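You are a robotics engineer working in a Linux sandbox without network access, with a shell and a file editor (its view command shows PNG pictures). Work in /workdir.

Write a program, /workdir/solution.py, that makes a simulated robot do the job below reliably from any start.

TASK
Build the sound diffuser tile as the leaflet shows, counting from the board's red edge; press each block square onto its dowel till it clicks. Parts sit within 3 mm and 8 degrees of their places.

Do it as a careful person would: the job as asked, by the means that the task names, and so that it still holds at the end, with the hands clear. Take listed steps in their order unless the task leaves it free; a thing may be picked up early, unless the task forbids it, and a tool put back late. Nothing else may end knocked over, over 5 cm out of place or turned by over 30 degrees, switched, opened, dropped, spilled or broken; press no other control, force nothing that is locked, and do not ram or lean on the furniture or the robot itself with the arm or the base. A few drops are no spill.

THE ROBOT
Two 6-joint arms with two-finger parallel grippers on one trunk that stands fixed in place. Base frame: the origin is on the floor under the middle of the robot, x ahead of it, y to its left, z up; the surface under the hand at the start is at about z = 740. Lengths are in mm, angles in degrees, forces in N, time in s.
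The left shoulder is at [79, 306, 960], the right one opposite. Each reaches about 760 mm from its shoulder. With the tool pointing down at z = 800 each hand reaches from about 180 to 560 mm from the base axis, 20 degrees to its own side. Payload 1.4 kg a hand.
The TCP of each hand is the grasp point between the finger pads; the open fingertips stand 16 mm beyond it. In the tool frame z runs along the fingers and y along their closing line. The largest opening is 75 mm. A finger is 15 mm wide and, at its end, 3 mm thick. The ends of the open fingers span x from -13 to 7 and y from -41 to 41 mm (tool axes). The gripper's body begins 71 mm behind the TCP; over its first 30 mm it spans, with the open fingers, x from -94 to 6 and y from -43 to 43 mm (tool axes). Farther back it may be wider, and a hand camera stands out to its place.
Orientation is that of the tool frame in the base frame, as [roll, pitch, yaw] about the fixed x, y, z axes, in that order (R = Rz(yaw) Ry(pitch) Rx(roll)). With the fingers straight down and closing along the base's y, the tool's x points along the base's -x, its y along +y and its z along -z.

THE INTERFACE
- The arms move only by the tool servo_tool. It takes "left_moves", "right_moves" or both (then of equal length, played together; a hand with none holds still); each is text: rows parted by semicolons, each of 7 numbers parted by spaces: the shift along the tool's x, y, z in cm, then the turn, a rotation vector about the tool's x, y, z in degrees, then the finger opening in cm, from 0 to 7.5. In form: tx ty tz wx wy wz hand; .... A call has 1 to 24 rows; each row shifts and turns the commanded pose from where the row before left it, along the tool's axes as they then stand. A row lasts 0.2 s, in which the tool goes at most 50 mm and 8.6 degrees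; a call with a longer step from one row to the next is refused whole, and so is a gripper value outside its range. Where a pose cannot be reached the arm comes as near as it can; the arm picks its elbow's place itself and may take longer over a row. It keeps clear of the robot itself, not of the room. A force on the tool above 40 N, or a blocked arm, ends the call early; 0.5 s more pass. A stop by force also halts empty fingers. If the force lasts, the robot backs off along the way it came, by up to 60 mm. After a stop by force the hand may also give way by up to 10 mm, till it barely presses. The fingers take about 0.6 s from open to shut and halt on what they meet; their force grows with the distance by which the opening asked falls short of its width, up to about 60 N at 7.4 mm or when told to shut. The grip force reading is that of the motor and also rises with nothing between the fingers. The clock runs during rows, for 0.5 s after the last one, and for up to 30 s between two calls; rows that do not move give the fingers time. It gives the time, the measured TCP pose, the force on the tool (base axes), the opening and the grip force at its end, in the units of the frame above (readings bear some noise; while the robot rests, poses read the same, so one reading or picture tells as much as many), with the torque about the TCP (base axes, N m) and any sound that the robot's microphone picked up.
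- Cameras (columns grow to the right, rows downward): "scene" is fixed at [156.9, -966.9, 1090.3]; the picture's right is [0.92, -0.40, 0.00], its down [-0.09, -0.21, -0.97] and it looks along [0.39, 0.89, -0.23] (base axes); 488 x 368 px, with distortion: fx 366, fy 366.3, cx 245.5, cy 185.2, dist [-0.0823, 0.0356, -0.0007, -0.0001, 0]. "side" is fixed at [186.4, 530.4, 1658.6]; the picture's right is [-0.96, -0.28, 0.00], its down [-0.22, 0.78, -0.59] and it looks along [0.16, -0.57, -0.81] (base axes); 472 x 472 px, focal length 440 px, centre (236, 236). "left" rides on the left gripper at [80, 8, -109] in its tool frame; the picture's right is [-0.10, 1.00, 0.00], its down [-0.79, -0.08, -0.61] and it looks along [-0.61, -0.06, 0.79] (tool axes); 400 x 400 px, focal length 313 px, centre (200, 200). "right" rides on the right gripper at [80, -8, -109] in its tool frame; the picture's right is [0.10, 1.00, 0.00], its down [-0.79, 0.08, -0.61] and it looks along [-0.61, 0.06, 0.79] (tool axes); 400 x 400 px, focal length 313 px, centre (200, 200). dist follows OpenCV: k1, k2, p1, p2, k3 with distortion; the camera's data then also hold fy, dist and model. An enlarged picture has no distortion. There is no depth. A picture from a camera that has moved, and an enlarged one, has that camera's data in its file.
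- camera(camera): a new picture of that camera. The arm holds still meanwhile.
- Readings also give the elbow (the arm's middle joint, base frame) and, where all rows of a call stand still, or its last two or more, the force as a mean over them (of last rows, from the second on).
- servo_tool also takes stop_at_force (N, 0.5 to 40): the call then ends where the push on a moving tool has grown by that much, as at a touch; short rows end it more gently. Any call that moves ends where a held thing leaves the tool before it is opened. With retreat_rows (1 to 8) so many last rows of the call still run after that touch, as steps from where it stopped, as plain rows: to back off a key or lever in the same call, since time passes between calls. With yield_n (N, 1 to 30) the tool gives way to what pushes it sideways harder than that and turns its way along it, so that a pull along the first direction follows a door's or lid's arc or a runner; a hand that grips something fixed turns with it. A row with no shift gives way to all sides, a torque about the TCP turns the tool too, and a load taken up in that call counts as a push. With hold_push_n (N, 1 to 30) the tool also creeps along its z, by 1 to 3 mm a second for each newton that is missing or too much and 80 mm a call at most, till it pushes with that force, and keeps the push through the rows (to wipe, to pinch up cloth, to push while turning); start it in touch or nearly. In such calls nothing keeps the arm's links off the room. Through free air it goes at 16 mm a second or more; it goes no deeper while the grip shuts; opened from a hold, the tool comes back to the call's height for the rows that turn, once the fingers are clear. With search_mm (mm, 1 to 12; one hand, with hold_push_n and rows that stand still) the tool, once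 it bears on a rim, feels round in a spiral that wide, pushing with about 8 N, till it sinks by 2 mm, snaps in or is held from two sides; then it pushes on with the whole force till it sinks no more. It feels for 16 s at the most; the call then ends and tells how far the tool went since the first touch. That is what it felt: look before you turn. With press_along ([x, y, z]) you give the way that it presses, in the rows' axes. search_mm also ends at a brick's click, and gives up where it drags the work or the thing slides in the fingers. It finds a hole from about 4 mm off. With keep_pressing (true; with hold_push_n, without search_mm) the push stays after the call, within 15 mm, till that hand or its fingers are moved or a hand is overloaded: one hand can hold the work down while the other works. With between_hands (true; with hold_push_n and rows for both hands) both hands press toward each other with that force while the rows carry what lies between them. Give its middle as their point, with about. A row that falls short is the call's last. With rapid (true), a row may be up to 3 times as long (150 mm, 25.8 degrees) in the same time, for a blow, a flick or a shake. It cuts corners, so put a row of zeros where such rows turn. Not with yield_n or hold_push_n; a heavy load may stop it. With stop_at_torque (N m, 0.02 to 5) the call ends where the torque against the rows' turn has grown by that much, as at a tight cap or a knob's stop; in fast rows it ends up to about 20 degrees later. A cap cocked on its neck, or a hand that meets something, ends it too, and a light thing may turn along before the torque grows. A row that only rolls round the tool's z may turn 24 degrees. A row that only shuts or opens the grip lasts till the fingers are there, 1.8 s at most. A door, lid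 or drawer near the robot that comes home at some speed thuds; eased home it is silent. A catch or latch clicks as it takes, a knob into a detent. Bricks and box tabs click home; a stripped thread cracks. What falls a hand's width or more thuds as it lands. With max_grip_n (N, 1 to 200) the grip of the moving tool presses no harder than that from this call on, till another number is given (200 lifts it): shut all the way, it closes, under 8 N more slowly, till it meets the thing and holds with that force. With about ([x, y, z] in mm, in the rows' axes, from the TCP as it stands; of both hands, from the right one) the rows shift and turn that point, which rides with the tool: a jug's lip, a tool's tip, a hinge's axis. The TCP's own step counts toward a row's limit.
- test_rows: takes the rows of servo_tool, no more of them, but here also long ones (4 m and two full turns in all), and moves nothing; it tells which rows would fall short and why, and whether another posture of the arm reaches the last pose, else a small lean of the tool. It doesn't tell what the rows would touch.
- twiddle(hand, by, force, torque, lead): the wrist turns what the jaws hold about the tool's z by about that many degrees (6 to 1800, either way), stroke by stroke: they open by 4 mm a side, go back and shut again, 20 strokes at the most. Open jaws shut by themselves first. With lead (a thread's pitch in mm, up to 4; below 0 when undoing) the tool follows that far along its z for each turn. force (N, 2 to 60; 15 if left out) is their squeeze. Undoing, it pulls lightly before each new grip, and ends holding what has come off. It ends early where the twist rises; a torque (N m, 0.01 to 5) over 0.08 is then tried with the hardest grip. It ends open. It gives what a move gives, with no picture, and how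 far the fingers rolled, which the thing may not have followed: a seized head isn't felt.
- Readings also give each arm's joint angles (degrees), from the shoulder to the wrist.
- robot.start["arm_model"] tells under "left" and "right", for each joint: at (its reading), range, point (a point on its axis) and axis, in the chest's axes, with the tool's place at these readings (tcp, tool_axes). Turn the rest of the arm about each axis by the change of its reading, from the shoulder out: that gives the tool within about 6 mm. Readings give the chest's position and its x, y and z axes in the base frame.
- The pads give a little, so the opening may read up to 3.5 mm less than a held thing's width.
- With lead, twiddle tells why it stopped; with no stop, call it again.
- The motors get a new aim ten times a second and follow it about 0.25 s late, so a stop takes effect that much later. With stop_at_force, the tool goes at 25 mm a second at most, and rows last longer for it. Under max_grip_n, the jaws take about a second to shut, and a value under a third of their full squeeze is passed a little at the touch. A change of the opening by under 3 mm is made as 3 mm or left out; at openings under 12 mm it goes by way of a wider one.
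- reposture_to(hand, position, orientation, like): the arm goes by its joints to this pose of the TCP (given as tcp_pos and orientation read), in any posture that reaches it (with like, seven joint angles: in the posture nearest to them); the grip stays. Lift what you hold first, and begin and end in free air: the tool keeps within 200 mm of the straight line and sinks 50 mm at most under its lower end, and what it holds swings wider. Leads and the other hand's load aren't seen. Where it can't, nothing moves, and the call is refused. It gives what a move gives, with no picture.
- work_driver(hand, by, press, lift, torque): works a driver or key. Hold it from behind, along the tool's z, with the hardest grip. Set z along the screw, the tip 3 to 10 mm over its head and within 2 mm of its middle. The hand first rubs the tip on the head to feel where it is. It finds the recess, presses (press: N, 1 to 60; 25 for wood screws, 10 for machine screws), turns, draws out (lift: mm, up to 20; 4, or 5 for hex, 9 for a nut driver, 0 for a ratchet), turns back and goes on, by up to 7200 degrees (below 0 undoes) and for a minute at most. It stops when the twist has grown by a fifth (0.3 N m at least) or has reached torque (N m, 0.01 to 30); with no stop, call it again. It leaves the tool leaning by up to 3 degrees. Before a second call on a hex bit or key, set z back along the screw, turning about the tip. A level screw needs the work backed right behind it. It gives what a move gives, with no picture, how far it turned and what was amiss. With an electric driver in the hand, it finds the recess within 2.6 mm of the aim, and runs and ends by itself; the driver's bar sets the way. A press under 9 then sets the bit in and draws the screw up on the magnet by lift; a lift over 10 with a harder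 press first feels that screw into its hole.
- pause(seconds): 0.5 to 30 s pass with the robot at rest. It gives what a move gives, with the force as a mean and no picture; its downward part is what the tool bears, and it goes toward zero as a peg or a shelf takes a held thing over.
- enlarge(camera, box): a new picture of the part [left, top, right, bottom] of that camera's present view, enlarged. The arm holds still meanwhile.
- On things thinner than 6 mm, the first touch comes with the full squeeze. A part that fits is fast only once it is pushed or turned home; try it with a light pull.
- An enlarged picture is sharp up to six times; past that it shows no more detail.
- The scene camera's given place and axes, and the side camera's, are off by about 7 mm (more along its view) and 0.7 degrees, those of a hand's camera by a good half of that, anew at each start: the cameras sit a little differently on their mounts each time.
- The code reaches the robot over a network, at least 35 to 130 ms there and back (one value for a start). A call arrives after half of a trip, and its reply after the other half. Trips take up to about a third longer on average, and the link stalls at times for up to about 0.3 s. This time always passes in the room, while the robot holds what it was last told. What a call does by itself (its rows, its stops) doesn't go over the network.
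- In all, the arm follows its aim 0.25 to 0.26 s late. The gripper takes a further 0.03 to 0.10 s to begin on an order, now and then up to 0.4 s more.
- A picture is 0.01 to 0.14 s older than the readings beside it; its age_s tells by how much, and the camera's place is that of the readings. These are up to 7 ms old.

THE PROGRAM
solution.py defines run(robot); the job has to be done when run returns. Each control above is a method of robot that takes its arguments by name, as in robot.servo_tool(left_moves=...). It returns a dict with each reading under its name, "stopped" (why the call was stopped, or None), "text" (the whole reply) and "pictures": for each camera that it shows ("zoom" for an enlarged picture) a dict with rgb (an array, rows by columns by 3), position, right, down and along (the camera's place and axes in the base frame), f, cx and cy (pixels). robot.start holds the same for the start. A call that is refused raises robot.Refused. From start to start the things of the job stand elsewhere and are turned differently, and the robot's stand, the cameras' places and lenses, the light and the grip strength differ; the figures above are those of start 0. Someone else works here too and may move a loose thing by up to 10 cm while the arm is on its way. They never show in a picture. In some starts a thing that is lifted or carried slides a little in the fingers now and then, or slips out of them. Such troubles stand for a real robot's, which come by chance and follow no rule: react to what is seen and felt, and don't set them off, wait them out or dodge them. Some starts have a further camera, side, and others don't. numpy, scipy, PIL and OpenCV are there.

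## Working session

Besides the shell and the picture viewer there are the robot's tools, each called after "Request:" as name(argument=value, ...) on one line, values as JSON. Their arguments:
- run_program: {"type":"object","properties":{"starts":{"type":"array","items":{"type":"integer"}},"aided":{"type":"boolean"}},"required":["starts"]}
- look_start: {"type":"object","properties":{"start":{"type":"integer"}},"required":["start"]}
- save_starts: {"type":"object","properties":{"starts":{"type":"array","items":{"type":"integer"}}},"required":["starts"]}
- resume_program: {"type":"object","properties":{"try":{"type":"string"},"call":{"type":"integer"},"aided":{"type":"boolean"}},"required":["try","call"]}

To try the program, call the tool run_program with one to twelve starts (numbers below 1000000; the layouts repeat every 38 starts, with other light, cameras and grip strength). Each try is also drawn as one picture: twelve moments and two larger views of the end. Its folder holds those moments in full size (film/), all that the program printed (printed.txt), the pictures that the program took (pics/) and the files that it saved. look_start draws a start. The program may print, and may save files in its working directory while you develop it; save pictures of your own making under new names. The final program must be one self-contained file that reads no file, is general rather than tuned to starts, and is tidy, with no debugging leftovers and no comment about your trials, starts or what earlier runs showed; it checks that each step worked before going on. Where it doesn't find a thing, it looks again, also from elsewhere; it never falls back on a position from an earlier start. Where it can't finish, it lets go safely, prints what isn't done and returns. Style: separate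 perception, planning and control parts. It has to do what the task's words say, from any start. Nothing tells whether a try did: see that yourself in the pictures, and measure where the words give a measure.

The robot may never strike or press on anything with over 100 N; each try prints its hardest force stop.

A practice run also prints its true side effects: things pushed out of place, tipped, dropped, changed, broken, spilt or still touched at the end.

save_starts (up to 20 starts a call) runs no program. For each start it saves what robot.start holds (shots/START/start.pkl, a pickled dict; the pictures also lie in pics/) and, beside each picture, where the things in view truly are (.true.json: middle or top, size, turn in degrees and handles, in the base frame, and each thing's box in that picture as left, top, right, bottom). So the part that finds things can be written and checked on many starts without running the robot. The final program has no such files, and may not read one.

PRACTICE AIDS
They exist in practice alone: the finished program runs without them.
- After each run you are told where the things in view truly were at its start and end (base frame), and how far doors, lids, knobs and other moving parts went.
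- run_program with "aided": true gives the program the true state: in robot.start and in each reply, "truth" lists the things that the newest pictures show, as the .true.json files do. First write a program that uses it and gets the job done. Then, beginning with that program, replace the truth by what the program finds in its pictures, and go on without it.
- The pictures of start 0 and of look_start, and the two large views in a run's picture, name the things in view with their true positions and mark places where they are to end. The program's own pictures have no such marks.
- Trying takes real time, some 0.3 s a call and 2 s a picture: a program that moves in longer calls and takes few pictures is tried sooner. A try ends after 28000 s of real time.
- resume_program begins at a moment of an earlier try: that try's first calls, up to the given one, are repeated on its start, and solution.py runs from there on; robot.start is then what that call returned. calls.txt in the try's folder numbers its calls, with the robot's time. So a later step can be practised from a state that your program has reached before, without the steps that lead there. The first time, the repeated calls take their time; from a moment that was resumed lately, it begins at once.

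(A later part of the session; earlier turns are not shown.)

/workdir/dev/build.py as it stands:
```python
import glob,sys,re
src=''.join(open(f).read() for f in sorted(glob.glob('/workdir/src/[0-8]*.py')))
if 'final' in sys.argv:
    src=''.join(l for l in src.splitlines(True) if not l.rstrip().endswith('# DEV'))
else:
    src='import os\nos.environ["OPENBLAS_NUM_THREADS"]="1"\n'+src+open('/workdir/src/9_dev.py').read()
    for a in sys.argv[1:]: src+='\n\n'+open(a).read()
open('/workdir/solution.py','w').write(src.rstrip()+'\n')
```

Request:
run_program(starts=[82247,871277,608,630,631,639,640,647,648,657,663,679], aided=true)

```text
start 82247: the program ran to its end; ended at 985 s after 531 calls; force stops 0; side effects: none; picture: runs/039_start82247/film.png
truly, at the start (base frame, mm): dowel board middle [465.0, -140.0, 756.0], turned -90.0 degrees; purple block middle [608.0, 127.0, 780.0], turned 16.0 degrees; beige block middle [355.0, 18.0, 755.0], turned 96.0 degrees; grey block middle [321.0, -158.0, 792.0], turned -17.0 degrees; orange block middle [405.0, -429.0, 767.0], turned 144.0 degrees; beige block middle [313.0, -278.0, 755.0], turned -1.0 degrees; grey block middle [525.0, 106.0, 792.0], turned -106.0 degrees; orange block middle [457.0, 129.0, 767.0], turned -31.0 degrees; purple block middle [355.0, -356.0, 780.0], turned -163.0 degrees; orange block middle [321.0, 85.0, 767.0], turned -61.0 degrees; purple block middle [317.0, 184.0, 780.0], turned 72.0 degrees; beige block middle [437.0, -322.0, 755.0], turned -112.0 degrees; grey block middle [634.0, -429.0, 792.0], turned 11.0 degrees; orange block middle [547.0, -389.0, 767.0], turned -167.0 degrees; beige block middle [528.0, 27.0, 755.0], turned -36.0 degrees; grey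 block middle [454.0, 37.0, 792.0], turned -151.0 degrees
truly, at the end (base frame, mm): dowel board middle [464.0, -141.0, 756.0], turned -90.0 degrees; purple block middle [444.0, -160.0, 800.0], turned -92.0 degrees; beige block middle [525.0, -121.0, 775.0], turned 89.0 degrees; grey block middle [485.0, -121.0, 813.0], turned 89.0 degrees; orange block middle [524.0, -201.0, 788.0], turned -90.0 degrees; beige block middle [444.0, -200.0, 775.0], turned 0.0 degrees; grey block middle [405.0, -80.0, 813.0], turned -91.0 degrees; orange block middle [405.0, -120.0, 788.0], turned 0.0 degrees; purple block middle [484.0, -201.0, 800.0], turned 179.0 degrees; orange block middle [484.0, -161.0, 788.0], turned -1.0 degrees; purple block middle [525.0, -81.0, 800.0], turned 90.0 degrees; beige block middle [485.0, -81.0, 775.0], turned -90.0 degrees; grey block middle [404.0, -200.0, 813.0], turned 89.0 degrees; orange block middle [445.0, -80.0, 788.0], turned -91.0 degrees; beige block middle [404.0, -160.0, 775.0], turned -1.0 degrees; grey block middle [524.0, -161.0, 813.0], turned -180.0 degrees
The tile is built: every block clicked onto its dowel.

start 871277: the program ran to its end; ended at 1006 s after 527 calls; force stops 0; side effects: none; picture: runs/039_start871277/film.png
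truly, at the start (base frame, mm): dowel board middle [404.0, -48.0, 756.0], turned -94.0 degrees; purple block middle [283.0, 264.0, 780.0], turned -32.0 degrees; beige block middle [349.0, 190.0, 755.0], turned -14.0 degrees; grey block middle [253.0, -48.0, 792.0], turned -67.0 degrees; orange block middle [271.0, -340.0, 767.0], turned 20.0 degrees; beige block middle [448.0, -266.0, 755.0], turned 115.0 degrees; grey block middle [609.0, 248.0, 792.0], turned -76.0 degrees; orange block middle [268.0, 171.0, 767.0], turned -96.0 degrees; purple block middle [294.0, -209.0, 780.0], turned -140.0 degrees; orange block middle [243.0, 67.0, 767.0], turned 102.0 degrees; purple block middle [486.0, 152.0, 780.0], turned 124.0 degrees; beige block middle [486.0, -339.0, 755.0], turned -15.0 degrees; grey block middle [617.0, -264.0, 792.0], turned 106.0 degrees; orange block middle [333.0, -281.0, 767.0], turned -86.0 degrees; beige block middle [468.0, 248.0, 755.0], turned 14.0 degrees; grey block middle [337.0, 124.0, 792.0], turned 78.0 degrees
truly, at the end (base frame, mm): dowel board middle [404.0, -48.0, 756.0], turned -94.0 degrees; purple block middle [382.0, -66.0, 800.0], turned -95.0 degrees; beige block middle [342.0, -63.0, 775.0], turned -94.0 degrees; grey block middle [462.0, -72.0, 813.0], turned -4.0 degrees; orange block middle [422.0, -69.0, 788.0], turned 175.0 degrees; beige block middle [465.0, -32.0, 775.0], turned 175.0 degrees; grey block middle [349.0, 17.0, 813.0], turned -94.0 degrees; orange block middle [345.0, -23.0, 788.0], turned 85.0 degrees; purple block middle [419.0, -109.0, 800.0], turned -95.0 degrees; orange block middle [388.0, 13.0, 788.0], turned 175.0 degrees; purple block middle [468.0, 7.0, 800.0], turned -5.0 degrees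; beige block middle [428.0, 10.0, 775.0], turned 175.0 degrees; grey block middle [339.0, -103.0, 813.0], turned 176.0 degrees; orange block middle [459.0, -112.0, 788.0], turned 86.0 degrees; beige block middle [379.0, -106.0, 775.0], turned -95.0 degrees; grey block middle [425.0, -29.0, 813.0], turned 86.0 degrees
The tile is built: every block clicked onto its dowel.

start 608: the program ran to its end; ended at 1156 s after 610 calls; force stops 0; side effects: none; picture: runs/039_start608/film.png
truly, at the start (base frame, mm): dowel board middle [497.0, -151.0, 756.0], turned -87.0 degrees; purple block middle [517.0, 138.0, 780.0], turned 21.0 degrees; beige block middle [607.0, 126.0, 755.0], turned -48.0 degrees; grey block middle [386.0, -440.0, 792.0], turned 100.0 degrees; orange block middle [763.0, -428.0, 767.0], turned -39.0 degrees; beige block middle [367.0, -326.0, 755.0], turned -92.0 degrees; grey block middle [355.0, 54.0, 792.0], turned 56.0 degrees; orange block middle [348.0, -54.0, 767.0], turned 100.0 degrees; purple block middle [453.0, -378.0, 780.0], turned -151.0 degrees; orange block middle [432.0, 34.0, 767.0], turned -122.0 degrees; purple block middle [586.0, 30.0, 780.0], turned 105.0 degrees; beige block middle [353.0, -192.0, 755.0], turned 79.0 degrees; grey block middle [575.0, -377.0, 792.0], turned -7.0 degrees; orange block middle [495.0, -296.0, 767.0], turned -114.0 degrees; beige block middle [432.0, -296.0, 755.0], turned 102.0 degrees; grey block middle [520.0, 44.0, 792.0], turned 172.0 degrees
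truly, at the end (base frame, mm): dowel board middle [497.0, -151.0, 756.0], turned -87.0 degrees; purple block middle [520.0, -210.0, 800.0], turned 2.0 degrees; beige block middle [439.0, -174.0, 775.0], turned 2.0 degrees; grey block middle [441.0, -214.0, 813.0], turned 3.0 degrees; orange block middle [437.0, -134.0, 788.0], turned -178.0 degrees; beige block middle [514.0, -90.0, 775.0], turned -87.0 degrees; grey block middle [516.0, -130.0, 813.0], turned 2.0 degrees; orange block middle [560.0, -208.0, 788.0], turned 93.0 degrees; purple block middle [554.0, -88.0, 800.0], turned -87.0 degrees; orange block middle [474.0, -92.0, 788.0], turned 93.0 degrees; purple block middle [478.0, -172.0, 800.0], turned -177.0 degrees; beige block middle [556.0, -128.0, 775.0], turned 2.0 degrees; grey block middle [558.0, -168.0, 813.0], turned 3.0 degrees; orange block middle [518.0, -170.0, 788.0], turned -87.0 degrees; beige block middle [480.0, -212.0, 775.0], turned -177.0 degrees; grey block middle [435.0, -94.0, 813.0], turned 92.0 degrees
The tile is built: every block clicked onto its dowel.

start 630: the program ran to its end; ended at 1114 s after 580 calls; force stops 0; side effects: none; picture: runs/039_start630/film.png
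truly, at the start (base frame, mm): dowel board middle [518.0, -135.0, 756.0], turned -91.0 degrees; purple block middle [368.0, -74.0, 780.0], turned 62.0 degrees; beige block middle [620.0, 103.0, 755.0], turned -32.0 degrees; grey block middle [480.0, -365.0, 792.0], turned -96.0 degrees; orange block middle [579.0, -447.0, 767.0], turned -136.0 degrees; beige block middle [512.0, 33.0, 755.0], turned -13.0 degrees; grey block middle [536.0, 112.0, 792.0], turned 81.0 degrees; orange block middle [705.0, 179.0, 767.0], turned -128.0 degrees; purple block middle [421.0, -302.0, 780.0], turned -30.0 degrees; orange block middle [534.0, -303.0, 767.0], turned -24.0 degrees; purple block middle [414.0, 100.0, 780.0], turned -7.0 degrees; beige block middle [610.0, -299.0, 755.0], turned 123.0 degrees; grey block middle [563.0, -363.0, 792.0], turned -89.0 degrees; orange block middle [361.0, -398.0, 767.0], turned -66.0 degrees; beige block middle [369.0, -159.0, 755.0], turned 92.0 degrees; grey block middle [393.0, 39.0, 792.0], turned 174.0 degrees
truly, at the end (base frame, mm): dowel board middle [517.0, -135.0, 756.0], turned -91.0 degrees; purple block middle [536.0, -195.0, 800.0], turned -1.0 degrees; beige block middle [457.0, -154.0, 775.0], turned 89.0 degrees; grey block middle [457.0, -74.0, 813.0], turned -1.0 degrees; orange block middle [497.0, -75.0, 788.0], turned -91.0 degrees; beige block middle [537.0, -75.0, 775.0], turned -91.0 degrees; grey block middle [456.0, -194.0, 813.0], turned 178.0 degrees; orange block middle [457.0, -114.0, 788.0], turned 89.0 degrees; purple block middle [577.0, -75.0, 800.0], turned -1.0 degrees; orange block middle [576.0, -195.0, 788.0], turned -91.0 degrees; purple block middle [497.0, -155.0, 800.0], turned -92.0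 degrees; beige block middle [496.0, -195.0, 775.0], turned 90.0 degrees; grey block middle [537.0, -115.0, 813.0], turned -92.0 degrees; orange block middle [537.0, -155.0, 788.0], turned -1.0 degrees; beige block middle [577.0, -115.0, 775.0], turned -1.0 degrees; grey block middle [577.0, -155.0, 813.0], turned 179.0 degrees
The tile is built: every block clicked onto its dowel.

start 631: the program ran to its end; ended at 1076 s after 559 calls; force stops 0; side effects: none; picture: runs/039_start631/film.png
truly, at the start (base frame, mm): dowel board middle [524.0, -5.0, 756.0], turned -86.0 degrees; purple block middle [365.0, 255.0, 780.0], turned 94.0 degrees; beige block middle [425.0, 228.0, 755.0], turned -98.0 degrees; grey block middle [368.0, -319.0, 792.0], turned -159.0 degrees; orange block middle [762.0, -205.0, 767.0], turned -13.0 degrees; beige block middle [449.0, 145.0, 755.0], turned -92.0 degrees; grey block middle [583.0, 260.0, 792.0], turned -26.0 degrees; orange block middle [441.0, 297.0, 767.0], turned 74.0 degrees; purple block middle [366.0, -91.0, 780.0], turned -104.0 degrees; orange block middle [380.0, 83.0, 767.0], turned 173.0 degrees; purple block middle [719.0, 307.0, 780.0], turned 148.0 degrees; beige block middle [446.0, -200.0, 755.0], turned 51.0 degrees; grey block middle [543.0, -219.0, 792.0], turned 110.0 degrees; orange block middle [643.0, -223.0, 767.0], turned -19.0 degrees; beige block middle [553.0, 176.0, 755.0], turned 37.0 degrees; grey block middle [376.0, 156.0, 792.0], turned -3.0 degrees
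truly, at the end (base frame, mm): dowel board middle [522.0, -5.0, 756.0], turned -85.0 degrees; purple block middle [577.0, 60.0, 800.0], turned 95.0 degrees; beige block middle [537.0, 56.0, 775.0], turned -85.0 degrees; grey block middle [584.0, -20.0, 813.0], turned -175.0 degrees; orange block middle [461.0, 10.0, 788.0], turned -86.0 degrees; beige block middle [464.0, -30.0, 775.0], turned -176.0 degrees; grey block middle [540.0, 17.0, 813.0], turned -86.0 degrees; orange block middle [497.0, 53.0, 788.0], turned 94.0 degrees; purple block middle [547.0, -63.0, 800.0], turned -176.0 degrees; orange block middle [587.0, -60.0, 788.0], turned 95.0 degrees; purple block middle [504.0, -27.0, 800.0], turned 95.0 degrees; beige block middle [507.0, -67.0, 775.0], turned 95.0 degrees; grey block middle [467.0, -70.0, 813.0], turned 94.0 degrees; orange block middle [544.0, -23.0, 788.0], turned 4.0 degrees; beige block middle [580.0, 20.0, 775.0], turned 4.0 degrees; grey block middle [457.0, 50.0, 813.0], turned 4.0 degrees
The tile is built: every block clicked onto its dowel.

start 639: the program ran to its end; ended at 997 s after 534 calls; force stops 0; side effects: none; picture: runs/039_start639/film.png
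truly, at the start (base frame, mm): dowel board middle [415.0, -40.0, 756.0], turned -90.0 degrees; purple block middle [591.0, 225.0, 780.0], turned 33.0 degrees; beige block middle [251.0, 49.0, 755.0], turned 142.0 degrees; grey block middle [495.0, -348.0, 792.0], turned -58.0 degrees; orange block middle [308.0, -245.0, 767.0], turned -137.0 degrees; beige block middle [295.0, -178.0, 755.0], turned -76.0 degrees; grey block middle [333.0, 108.0, 792.0], turned -93.0 degrees; orange block middle [300.0, 171.0, 767.0], turned 140.0 degrees; purple block middle [659.0, -295.0, 780.0], turned -140.0 degrees; orange block middle [301.0, 249.0, 767.0], turned 18.0 degrees; purple block middle [453.0, 105.0, 780.0], turned 41.0 degrees; beige block middle [255.0, -83.0, 755.0], turned -165.0 degrees; grey block middle [386.0, -301.0, 792.0], turned -148.0 degrees; orange block middle [460.0, -243.0, 767.0], turned -123.0 degrees; beige block middle [472.0, 233.0, 755.0], turned -32.0 degrees; grey block middle [378.0, 205.0, 792.0], turned 175.0 degrees
truly, at the end (base frame, mm): dowel board middle [415.0, -40.0, 756.0], turned -90.0 degrees; purple block middle [395.0, -60.0, 800.0], turned 90.0 degrees; beige block middle [395.0, -100.0, 775.0], turned 179.0 degrees; grey block middle [475.0, -60.0, 813.0], turned -90.0 degrees; orange block middle [475.0, -100.0, 788.0], turned -90.0 degrees; beige block middle [475.0, -20.0, 775.0], turned -90.0 degrees; grey block middle [355.0, 20.0, 813.0], turned -90.0 degrees; orange block middle [355.0, -20.0, 788.0], turned 89.0 degrees; purple block middle [435.0, -100.0, 800.0], turned -91.0 degrees; orange block middle [395.0, 20.0, 788.0], turned -91.0 degrees; purple block middle [475.0, 20.0, 800.0], turned 0.0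 degrees; beige block middle [435.0, 20.0, 775.0], turned -180.0 degrees; grey block middle [435.0, -20.0, 813.0], turned 179.0 degrees; orange block middle [435.0, -60.0, 788.0], turned -91.0 degrees; beige block middle [355.0, -60.0, 775.0], turned -90.0 degrees; grey block middle [355.0, -100.0, 813.0], turned 179.0 degrees
The tile is built: every block clicked onto its dowel.

start 640: the program ran to its end; ended at 1087 s after 554 calls; force stops 0; side effects: none; picture: runs/039_start640/film.png
truly, at the start (base frame, mm): dowel board middle [456.0, -85.0, 756.0], turned -95.0 degrees; purple block middle [427.0, 142.0, 780.0], turned 156.0 degrees; beige block middle [300.0, -17.0, 755.0], turned 125.0 degrees; grey block middle [362.0, -307.0, 792.0], turned -59.0 degrees; orange block middle [664.0, -359.0, 767.0], turned 74.0 degrees; beige block middle [508.0, -348.0, 755.0], turned -68.0 degrees; grey block middle [532.0, 74.0, 792.0], turned -120.0 degrees; orange block middle [343.0, 119.0, 767.0], turned -92.0 degrees; purple block middle [302.0, -160.0, 780.0], turned -74.0 degrees; orange block middle [704.0, 184.0, 767.0], turned -127.0 degrees; purple block middle [434.0, 66.0, 780.0], turned -104.0 degrees; beige block middle [335.0, -229.0, 755.0], turned -83.0 degrees; grey block middle [526.0, -267.0, 792.0], turned 134.0 degrees; orange block middle [441.0, -248.0, 767.0], turned -118.0 degrees; beige block middle [503.0, 158.0, 755.0], turned 126.0 degrees; grey block middle [334.0, 177.0, 792.0], turned 167.0 degrees
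truly, at the end (base frame, mm): dowel board middle [455.0, -85.0, 756.0], turned -95.0 degrees; purple block middle [520.0, -31.0, 800.0], turned 175.0 degrees; beige block middle [480.0, -27.0, 775.0], turned 175.0 degrees; grey block middle [477.0, -67.0, 813.0], turned -96.0 degrees; orange block middle [397.0, -60.0, 788.0], turned 174.0 degrees; beige block middle [516.0, -70.0, 775.0], turned 84.0 degrees; grey block middle [400.0, -20.0, 813.0], turned 175.0 degrees; orange block middle [440.0, -24.0, 788.0], turned -5.0 degrees; purple block middle [470.0, -147.0, 800.0], turned -95.0 degrees; orange block middle [473.0, -107.0, 788.0], turned -96.0 degrees; purple block middle [433.0, -103.0, 800.0], turned -96.0 degrees; beige block middle [430.0, -143.0, 775.0], turned 85.0 degrees; grey block middle [513.0, -110.0, 813.0], turned 174.0 degrees; orange block middle [509.0, -150.0, 788.0], turned -95.0 degrees; beige block middle [393.0, -100.0, 775.0], turned 84.0 degrees; grey block middle [390.0, -139.0, 813.0], turned 175.0 degrees
The tile is built: every block clicked onto its dowel.

start 647: the program ran to its end; ended at 973 s after 522 calls; force stops 0; side effects: none; picture: runs/039_start647/film.png
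truly, at the start (base frame, mm): dowel board middle [372.0, -85.0, 756.0], turned -89.0 degrees; purple block middle [390.0, 205.0, 780.0], turned 153.0 degrees; beige block middle [223.0, -190.0, 755.0], turned 51.0 degrees; grey block middle [304.0, -280.0, 792.0], turned -87.0 degrees; orange block middle [603.0, -356.0, 767.0], turned -127.0 degrees; beige block middle [422.0, -248.0, 755.0], turned -129.0 degrees; grey block middle [369.0, 125.0, 792.0], turned 155.0 degrees; orange block middle [303.0, 61.0, 767.0], turned -20.0 degrees; purple block middle [415.0, -323.0, 780.0], turned 20.0 degrees; orange block middle [219.0, -14.0, 767.0], turned -50.0 degrees; purple block middle [432.0, 69.0, 780.0], turned -13.0 degrees; beige block middle [212.0, -308.0, 755.0], turned 85.0 degrees; grey block middle [442.0, -414.0, 792.0], turned 116.0 degrees; orange block middle [351.0, -360.0, 767.0], turned 164.0 degrees; beige block middle [490.0, 184.0, 755.0], turned 49.0 degrees; grey block middle [225.0, 161.0, 792.0], turned -30.0 degrees
truly, at the end (base frame, mm): dowel board middle [372.0, -84.0, 756.0], turned -89.0 degrees; purple block middle [431.0, -24.0, 800.0], turned -179.0 degrees; beige block middle [353.0, -145.0, 775.0], turned 90.0 degrees; grey block middle [432.0, -104.0, 813.0], turned 1.0 degrees; orange block middle [312.0, -65.0, 788.0], turned -90.0 degrees; beige block middle [432.0, -64.0, 775.0], turned -89.0 degrees; grey block middle [313.0, -145.0, 813.0], turned 180.0 degrees; orange block middle [433.0, -144.0, 788.0], turned -89.0 degrees; purple block middle [393.0, -144.0, 800.0], turned 1.0 degrees; orange block middle [392.0, -104.0, 788.0], turned 0.0 degrees; purple block middle [352.0, -105.0, 800.0], turned 0.0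 degrees; beige block middle [312.0, -105.0, 775.0], turned -180.0 degrees; grey block middle [392.0, -64.0, 813.0], turned -180.0 degrees; orange block middle [351.0, -25.0, 788.0], turned -90.0 degrees; beige block middle [391.0, -24.0, 775.0], turned 90.0 degrees; grey block middle [311.0, -25.0, 813.0], turned -89.0 degrees
The tile is built: every block clicked onto its dowel.

start 648: the program ran to its end; ended at 1028 s after 545 calls; force stops 0; side effects: none; picture: runs/039_start648/film.png
truly, at the start (base frame, mm): dowel board middle [415.0, -40.0, 756.0], turned -90.0 degrees; purple block middle [317.0, 214.0, 780.0], turned -138.0 degrees; beige block middle [337.0, 116.0, 755.0], turned 113.0 degrees; grey block middle [349.0, -205.0, 792.0], turned 112.0 degrees; orange block middle [265.0, -235.0, 767.0], turned 134.0 degrees; beige block middle [325.0, -322.0, 755.0], turned 134.0 degrees; grey block middle [384.0, 232.0, 792.0], turned -92.0 degrees; orange block middle [446.0, 123.0, 767.0], turned -41.0 degrees; purple block middle [244.0, -341.0, 780.0], turned 28.0 degrees; orange block middle [476.0, 235.0, 767.0], turned -4.0 degrees; purple block middle [244.0, -47.0, 780.0], turned 39.0 degrees; beige block middle [483.0, -216.0, 755.0], turned -31.0 degrees; grey block middle [393.0, -270.0, 792.0], turned 109.0 degrees; orange block middle [269.0, 64.0, 767.0], turned -45.0 degrees; beige block middle [265.0, 287.0, 755.0], turned -134.0 degrees; grey block middle [548.0, 212.0, 792.0], turned 139.0 degrees
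truly, at the end (base frame, mm): dowel board middle [415.0, -41.0, 756.0], turned -90.0 degrees; purple block middle [395.0, -61.0, 800.0], turned 180.0 degrees; beige block middle [435.0, 19.0, 775.0], turned 180.0 degrees; grey block middle [435.0, -21.0, 813.0], turned 180.0 degrees; orange block middle [435.0, -61.0, 788.0], turned -90.0 degrees; beige block middle [395.0, -101.0, 775.0], turned -180.0 degrees; grey block middle [355.0, -101.0, 813.0], turned 179.0 degrees; orange block middle [395.0, 19.0, 788.0], turned -90.0 degrees; purple block middle [435.0, -101.0, 800.0], turned 89.0 degrees; orange block middle [355.0, -21.0, 788.0], turned 180.0 degrees; purple block middle [475.0, 20.0, 800.0], turned 0.0 degrees; beige block middle [475.0, -20.0, 775.0], turned 0.0 degrees; grey block middle [475.0, -60.0, 813.0], turned 90.0 degrees; orange block middle [475.0, -100.0, 788.0], turned -180.0 degrees; beige block middle [355.0, -61.0, 775.0], turned 179.0 degrees; grey block middle [355.0, 19.0, 813.0], turned 0.0 degrees
The tile is built: every block clicked onto its dowel.

start 657: the program ran to its end; ended at 989 s after 535 calls; force stops 0; side effects: none; picture: runs/039_start657/film.png
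truly, at the start (base frame, mm): dowel board middle [458.0, -140.0, 756.0], turned 78.0 degrees; purple block middle [520.0, 47.0, 780.0], turned -126.0 degrees; beige block middle [285.0, -137.0, 755.0], turned 178.0 degrees; grey block middle [632.0, -410.0, 792.0], turned 149.0 degrees; orange block middle [318.0, -365.0, 767.0], turned -76.0 degrees; beige block middle [392.0, -402.0, 755.0], turned 5.0 degrees; grey block middle [372.0, 53.0, 792.0], turned 99.0 degrees; orange block middle [366.0, 141.0, 767.0], turned 112.0 degrees; purple block middle [449.0, -311.0, 780.0], turned -48.0 degrees; orange block middle [306.0, 29.0, 767.0], turned -115.0 degrees; purple block middle [434.0, 47.0, 780.0], turned -91.0 degrees; beige block middle [369.0, -297.0, 755.0], turned -91.0 degrees; grey block middle [466.0, -393.0, 792.0], turned -127.0 degrees; orange block middle [314.0, -466.0, 767.0], turned 7.0 degrees; beige block middle [701.0, 145.0, 755.0], turned -121.0 degrees; grey block middle [434.0, 106.0, 792.0], turned 76.0 degrees
truly, at the end (base frame, mm): dowel board middle [458.0, -141.0, 756.0], turned 78.0 degrees; purple block middle [451.0, -78.0, 800.0], turned 168.0 degrees; beige block middle [521.0, -134.0, 775.0], turned 167.0 degrees; grey block middle [404.0, -108.0, 813.0], turned 167.0 degrees; orange block middle [512.0, -173.0, 788.0], turned -12.0 degrees; beige block middle [426.0, -195.0, 775.0], turned 78.0 degrees; grey block middle [504.0, -212.0, 813.0], turned 167.0 degrees; orange block middle [465.0, -203.0, 788.0], turned 77.0 degrees; purple block middle [482.0, -125.0, 800.0], turned -12.0 degrees; orange block middle [412.0, -69.0, 788.0], turned 167.0 degrees; purple block middle [387.0, -187.0, 800.0], turned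 -11.0 degrees; beige block middle [490.0, -86.0, 775.0], turned -12.0 degrees; grey block middle [434.0, -156.0, 813.0], turned -102.0 degrees; orange block middle [443.0, -117.0, 788.0], turned -12.0 degrees; beige block middle [395.0, -148.0, 775.0], turned -102.0 degrees; grey block middle [529.0, -95.0, 813.0], turned -12.0 degrees
The tile is built: every block clicked onto its dowel.

start 663: the program ran to its end; ended at 1034 s after 545 calls; force stops 0; side effects: none; picture: runs/039_start663/film.png
truly, at the start (base frame, mm): dowel board middle [468.0, 11.0, 756.0], turned -88.0 degrees; purple block middle [314.0, 22.0, 780.0], turned 90.0 degrees; beige block middle [559.0, 278.0, 755.0], turned -57.0 degrees; grey block middle [485.0, -171.0, 792.0], turned -121.0 degrees; orange block middle [409.0, -169.0, 767.0], turned 124.0 degrees; beige block middle [385.0, -272.0, 755.0], turned 175.0 degrees; grey block middle [454.0, 232.0, 792.0], turned -119.0 degrees; orange block middle [509.0, 164.0, 767.0], turned 116.0 degrees; purple block middle [531.0, -320.0, 780.0], turned 170.0 degrees; orange block middle [385.0, 219.0, 767.0], turned 48.0 degrees; purple block middle [660.0, 281.0, 780.0], turned -47.0 degrees; beige block middle [319.0, -254.0, 755.0], turned -95.0 degrees; grey block middle [463.0, -237.0, 792.0], turned -114.0 degrees; orange block middle [315.0, -44.0, 767.0], turned 142.0 degrees; beige block middle [315.0, 129.0, 755.0], turned -20.0 degrees; grey block middle [347.0, 288.0, 792.0], turned 0.0 degrees
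truly, at the end (base frame, mm): dowel board middle [467.0, 9.0, 756.0], turned -88.0 degrees; purple block middle [525.0, 71.0, 800.0], turned 91.0 degrees; beige block middle [526.0, 31.0, 775.0], turned 2.0 degrees; grey block middle [527.0, -9.0, 813.0], turned -178.0 degrees; orange block middle [528.0, -49.0, 788.0], turned -177.0 degrees; beige block middle [407.0, -13.0, 775.0], turned 2.0 degrees; grey block middle [408.0, -53.0, 813.0], turned -179.0 degrees; orange block middle [445.0, 68.0, 788.0], turned -179.0 degrees; purple block middle [488.0, -51.0, 800.0], turned -88.0 degrees; orange block middle [406.0, 27.0, 788.0], turned 91.0 degrees; purple block middle [447.0, -12.0, 800.0], turned 1.0 degrees; beige block middle [485.0, 69.0, 775.0], turned -179.0 degrees; grey block middle [405.0, 67.0, 813.0], turned -178.0 degrees; orange block middle [487.0, -11.0, 788.0], turned -178.0 degrees; beige block middle [448.0, -52.0, 775.0], turned 2.0 degrees; grey block middle [486.0, 29.0, 813.0], turned -88.0 degrees
The tile is built: every block clicked onto its dowel.

start 679: the program ran to its end; ended at 977 s after 539 calls; force stops 0; side effects: none; picture: runs/039_start679/film.png
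truly, at the start (base frame, mm): dowel board middle [470.0, -119.0, 756.0], turned -88.0 degrees; purple block middle [324.0, -43.0, 780.0], turned -149.0 degrees; beige block middle [348.0, -261.0, 755.0], turned 88.0 degrees; grey block middle [378.0, -461.0, 792.0], turned 21.0 degrees; orange block middle [303.0, -433.0, 767.0], turned 99.0 degrees; beige block middle [384.0, -370.0, 755.0], turned 130.0 degrees; grey block middle [305.0, 126.0, 792.0], turned -150.0 degrees; orange block middle [490.0, 139.0, 767.0], turned 131.0 degrees; purple block middle [446.0, -316.0, 780.0], turned 91.0 degrees; orange block middle [406.0, 63.0, 767.0], turned -95.0 degrees; purple block middle [477.0, 54.0, 780.0], turned -145.0 degrees; beige block middle [292.0, -329.0, 755.0], turned 88.0 degrees; grey block middle [524.0, -407.0, 792.0], turned -128.0 degrees; orange block middle [535.0, -315.0, 767.0], turned 137.0 degrees; beige block middle [375.0, 123.0, 755.0], turned 107.0 degrees; grey block middle [613.0, 142.0, 792.0], turned 147.0 degrees
truly, at the end (base frame, mm): dowel board middle [469.0, -120.0, 756.0], turned -87.0 degrees; purple block middle [450.0, -141.0, 800.0], turned -88.0 degrees; beige block middle [528.0, -97.0, 775.0], turned 92.0 degrees; grey block middle [488.0, -99.0, 813.0], turned 2.0 degrees; orange block middle [408.0, -103.0, 788.0], turned -87.0 degrees; beige block middle [452.0, -181.0, 775.0], turned -176.0 degrees; grey block middle [412.0, -183.0, 813.0], turned 93.0 degrees; orange block middle [446.0, -61.0, 788.0], turned 92.0 degrees; purple block middle [492.0, -179.0, 800.0], turned 94.0 degrees; orange block middle [531.0, -177.0, 788.0], turned 3.0 degrees; purple block middle [526.0, -57.0, 800.0], turned -177.0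 degrees; beige block middle [486.0, -59.0, 775.0], turned 93.0 degrees; grey block middle [530.0, -137.0, 813.0], turned -87.0 degrees; orange block middle [490.0, -139.0, 788.0], turned -177.0 degrees; beige block middle [410.0, -143.0, 775.0], turned 93.0 degrees; grey block middle [406.0, -63.0, 813.0], turned -177.0 degrees
The tile is built: every block clicked onto its dowel.
```

```bash
cd /workdir; for r in runs/039_*; do echo "== $r $(grep -c 'pressed.*False' $r/log.txt)"; grep -E "SETBACK|NOTE|MOVED" $r/log.txt | cut -c1-120 | head -5; done
```

```text
== runs/039_start608 0
== runs/039_start630 0
== runs/039_start631 0
== runs/039_start639 0
== runs/039_start640 0
MOVED 11 14.7 folded teal t-shirt [240.0, -583.0, 771.0] -89.0 0
MOVED 17 29.2 grey tub [387.0, 440.0, 740.0] -90.0 0
MOVED 22 35.4 diffuser leaflet [694.0, -90.0, 873.0] -90.0 0
== runs/039_start647 0
MOVED 221 425.1 orange block [228.0, 53.0, 767.0] -49.0 0
NOTE retake 63 224
SETBACK 434.4 227 the orange block isn't where it was
== runs/039_start648 0
MOVED 383 702.1 grey block [347.0, -208.0, 887.0] 112.0 1
MOVED 384 704.3 grey block [405.0, -63.0, 894.0] 90.0 7
NOTE aside grey block [ 250.3 -336.6  862. ]
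MOVED 386 713.2 grey block [252.0, -331.0, 929.0] 130.0 1
MOVED 387 717.0 grey block [254.0, -333.0, 798.0] 130.0 1
== runs/039_start657 0
== runs/039_start663 0
NOTE retake 34 98
NOTE retake 56 205
MOVED 333 630.7 purple block [487.0, -55.0, 878.0] -88.0 0
MOVED 335 633.4 purple block [484.0, -53.0, 861.0] -88.0 1
MOVED 341 643.2 purple block [490.0, -50.0, 839.0] -88.0 1
== runs/039_start679 1
== runs/039_start82247 0
== runs/039_start871277 0
SETBACK 908.1 479 the block slipped from the right hand
```

```bash
cd /workdir && cp -r src dev/src_v2 && python3 dev/build.py final && cp solution.py dev/final_v2.py && python3 dev/build.py && grep -E -B4 -A6 "pressed.*False" runs/039_start679/log.txt | cut -c1-140
```

```text
load 110 20 [ 0.5  0.1  0.2  0.1 -1.9 -0.1]
   sight [-1.7 -0.1 15.2] tile 286 0.93
   settle 3 [ 0.1 -0.2 -0.5] [1.  0.7 0. ]
   thread 4.0 [0.6 0.8 1.1]
   pressed 21.0 False [3.0, 3.1, 20.1] [-0.1  0.2  0.2]
   settle 2 [-0.4  0.2 -1.2] [ 0.1 -0.  -0.3]
   pressed 21.0 True [-0.3, -0.5, 19.8] [ 0.2  0.4 -0.3]
   HOME
TRANSFER 211.5 115 beige block [ 381.7 -370.4] right [39.4 15. ] (2, 3) [92.3 15. ]
   settle 0 [0.6 0.2 2.7] [-0.2 -0.1 -0.8]
   settle 0 [ 1.  -0.5  2.7] [-0.5  0.1 -1.6]
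```

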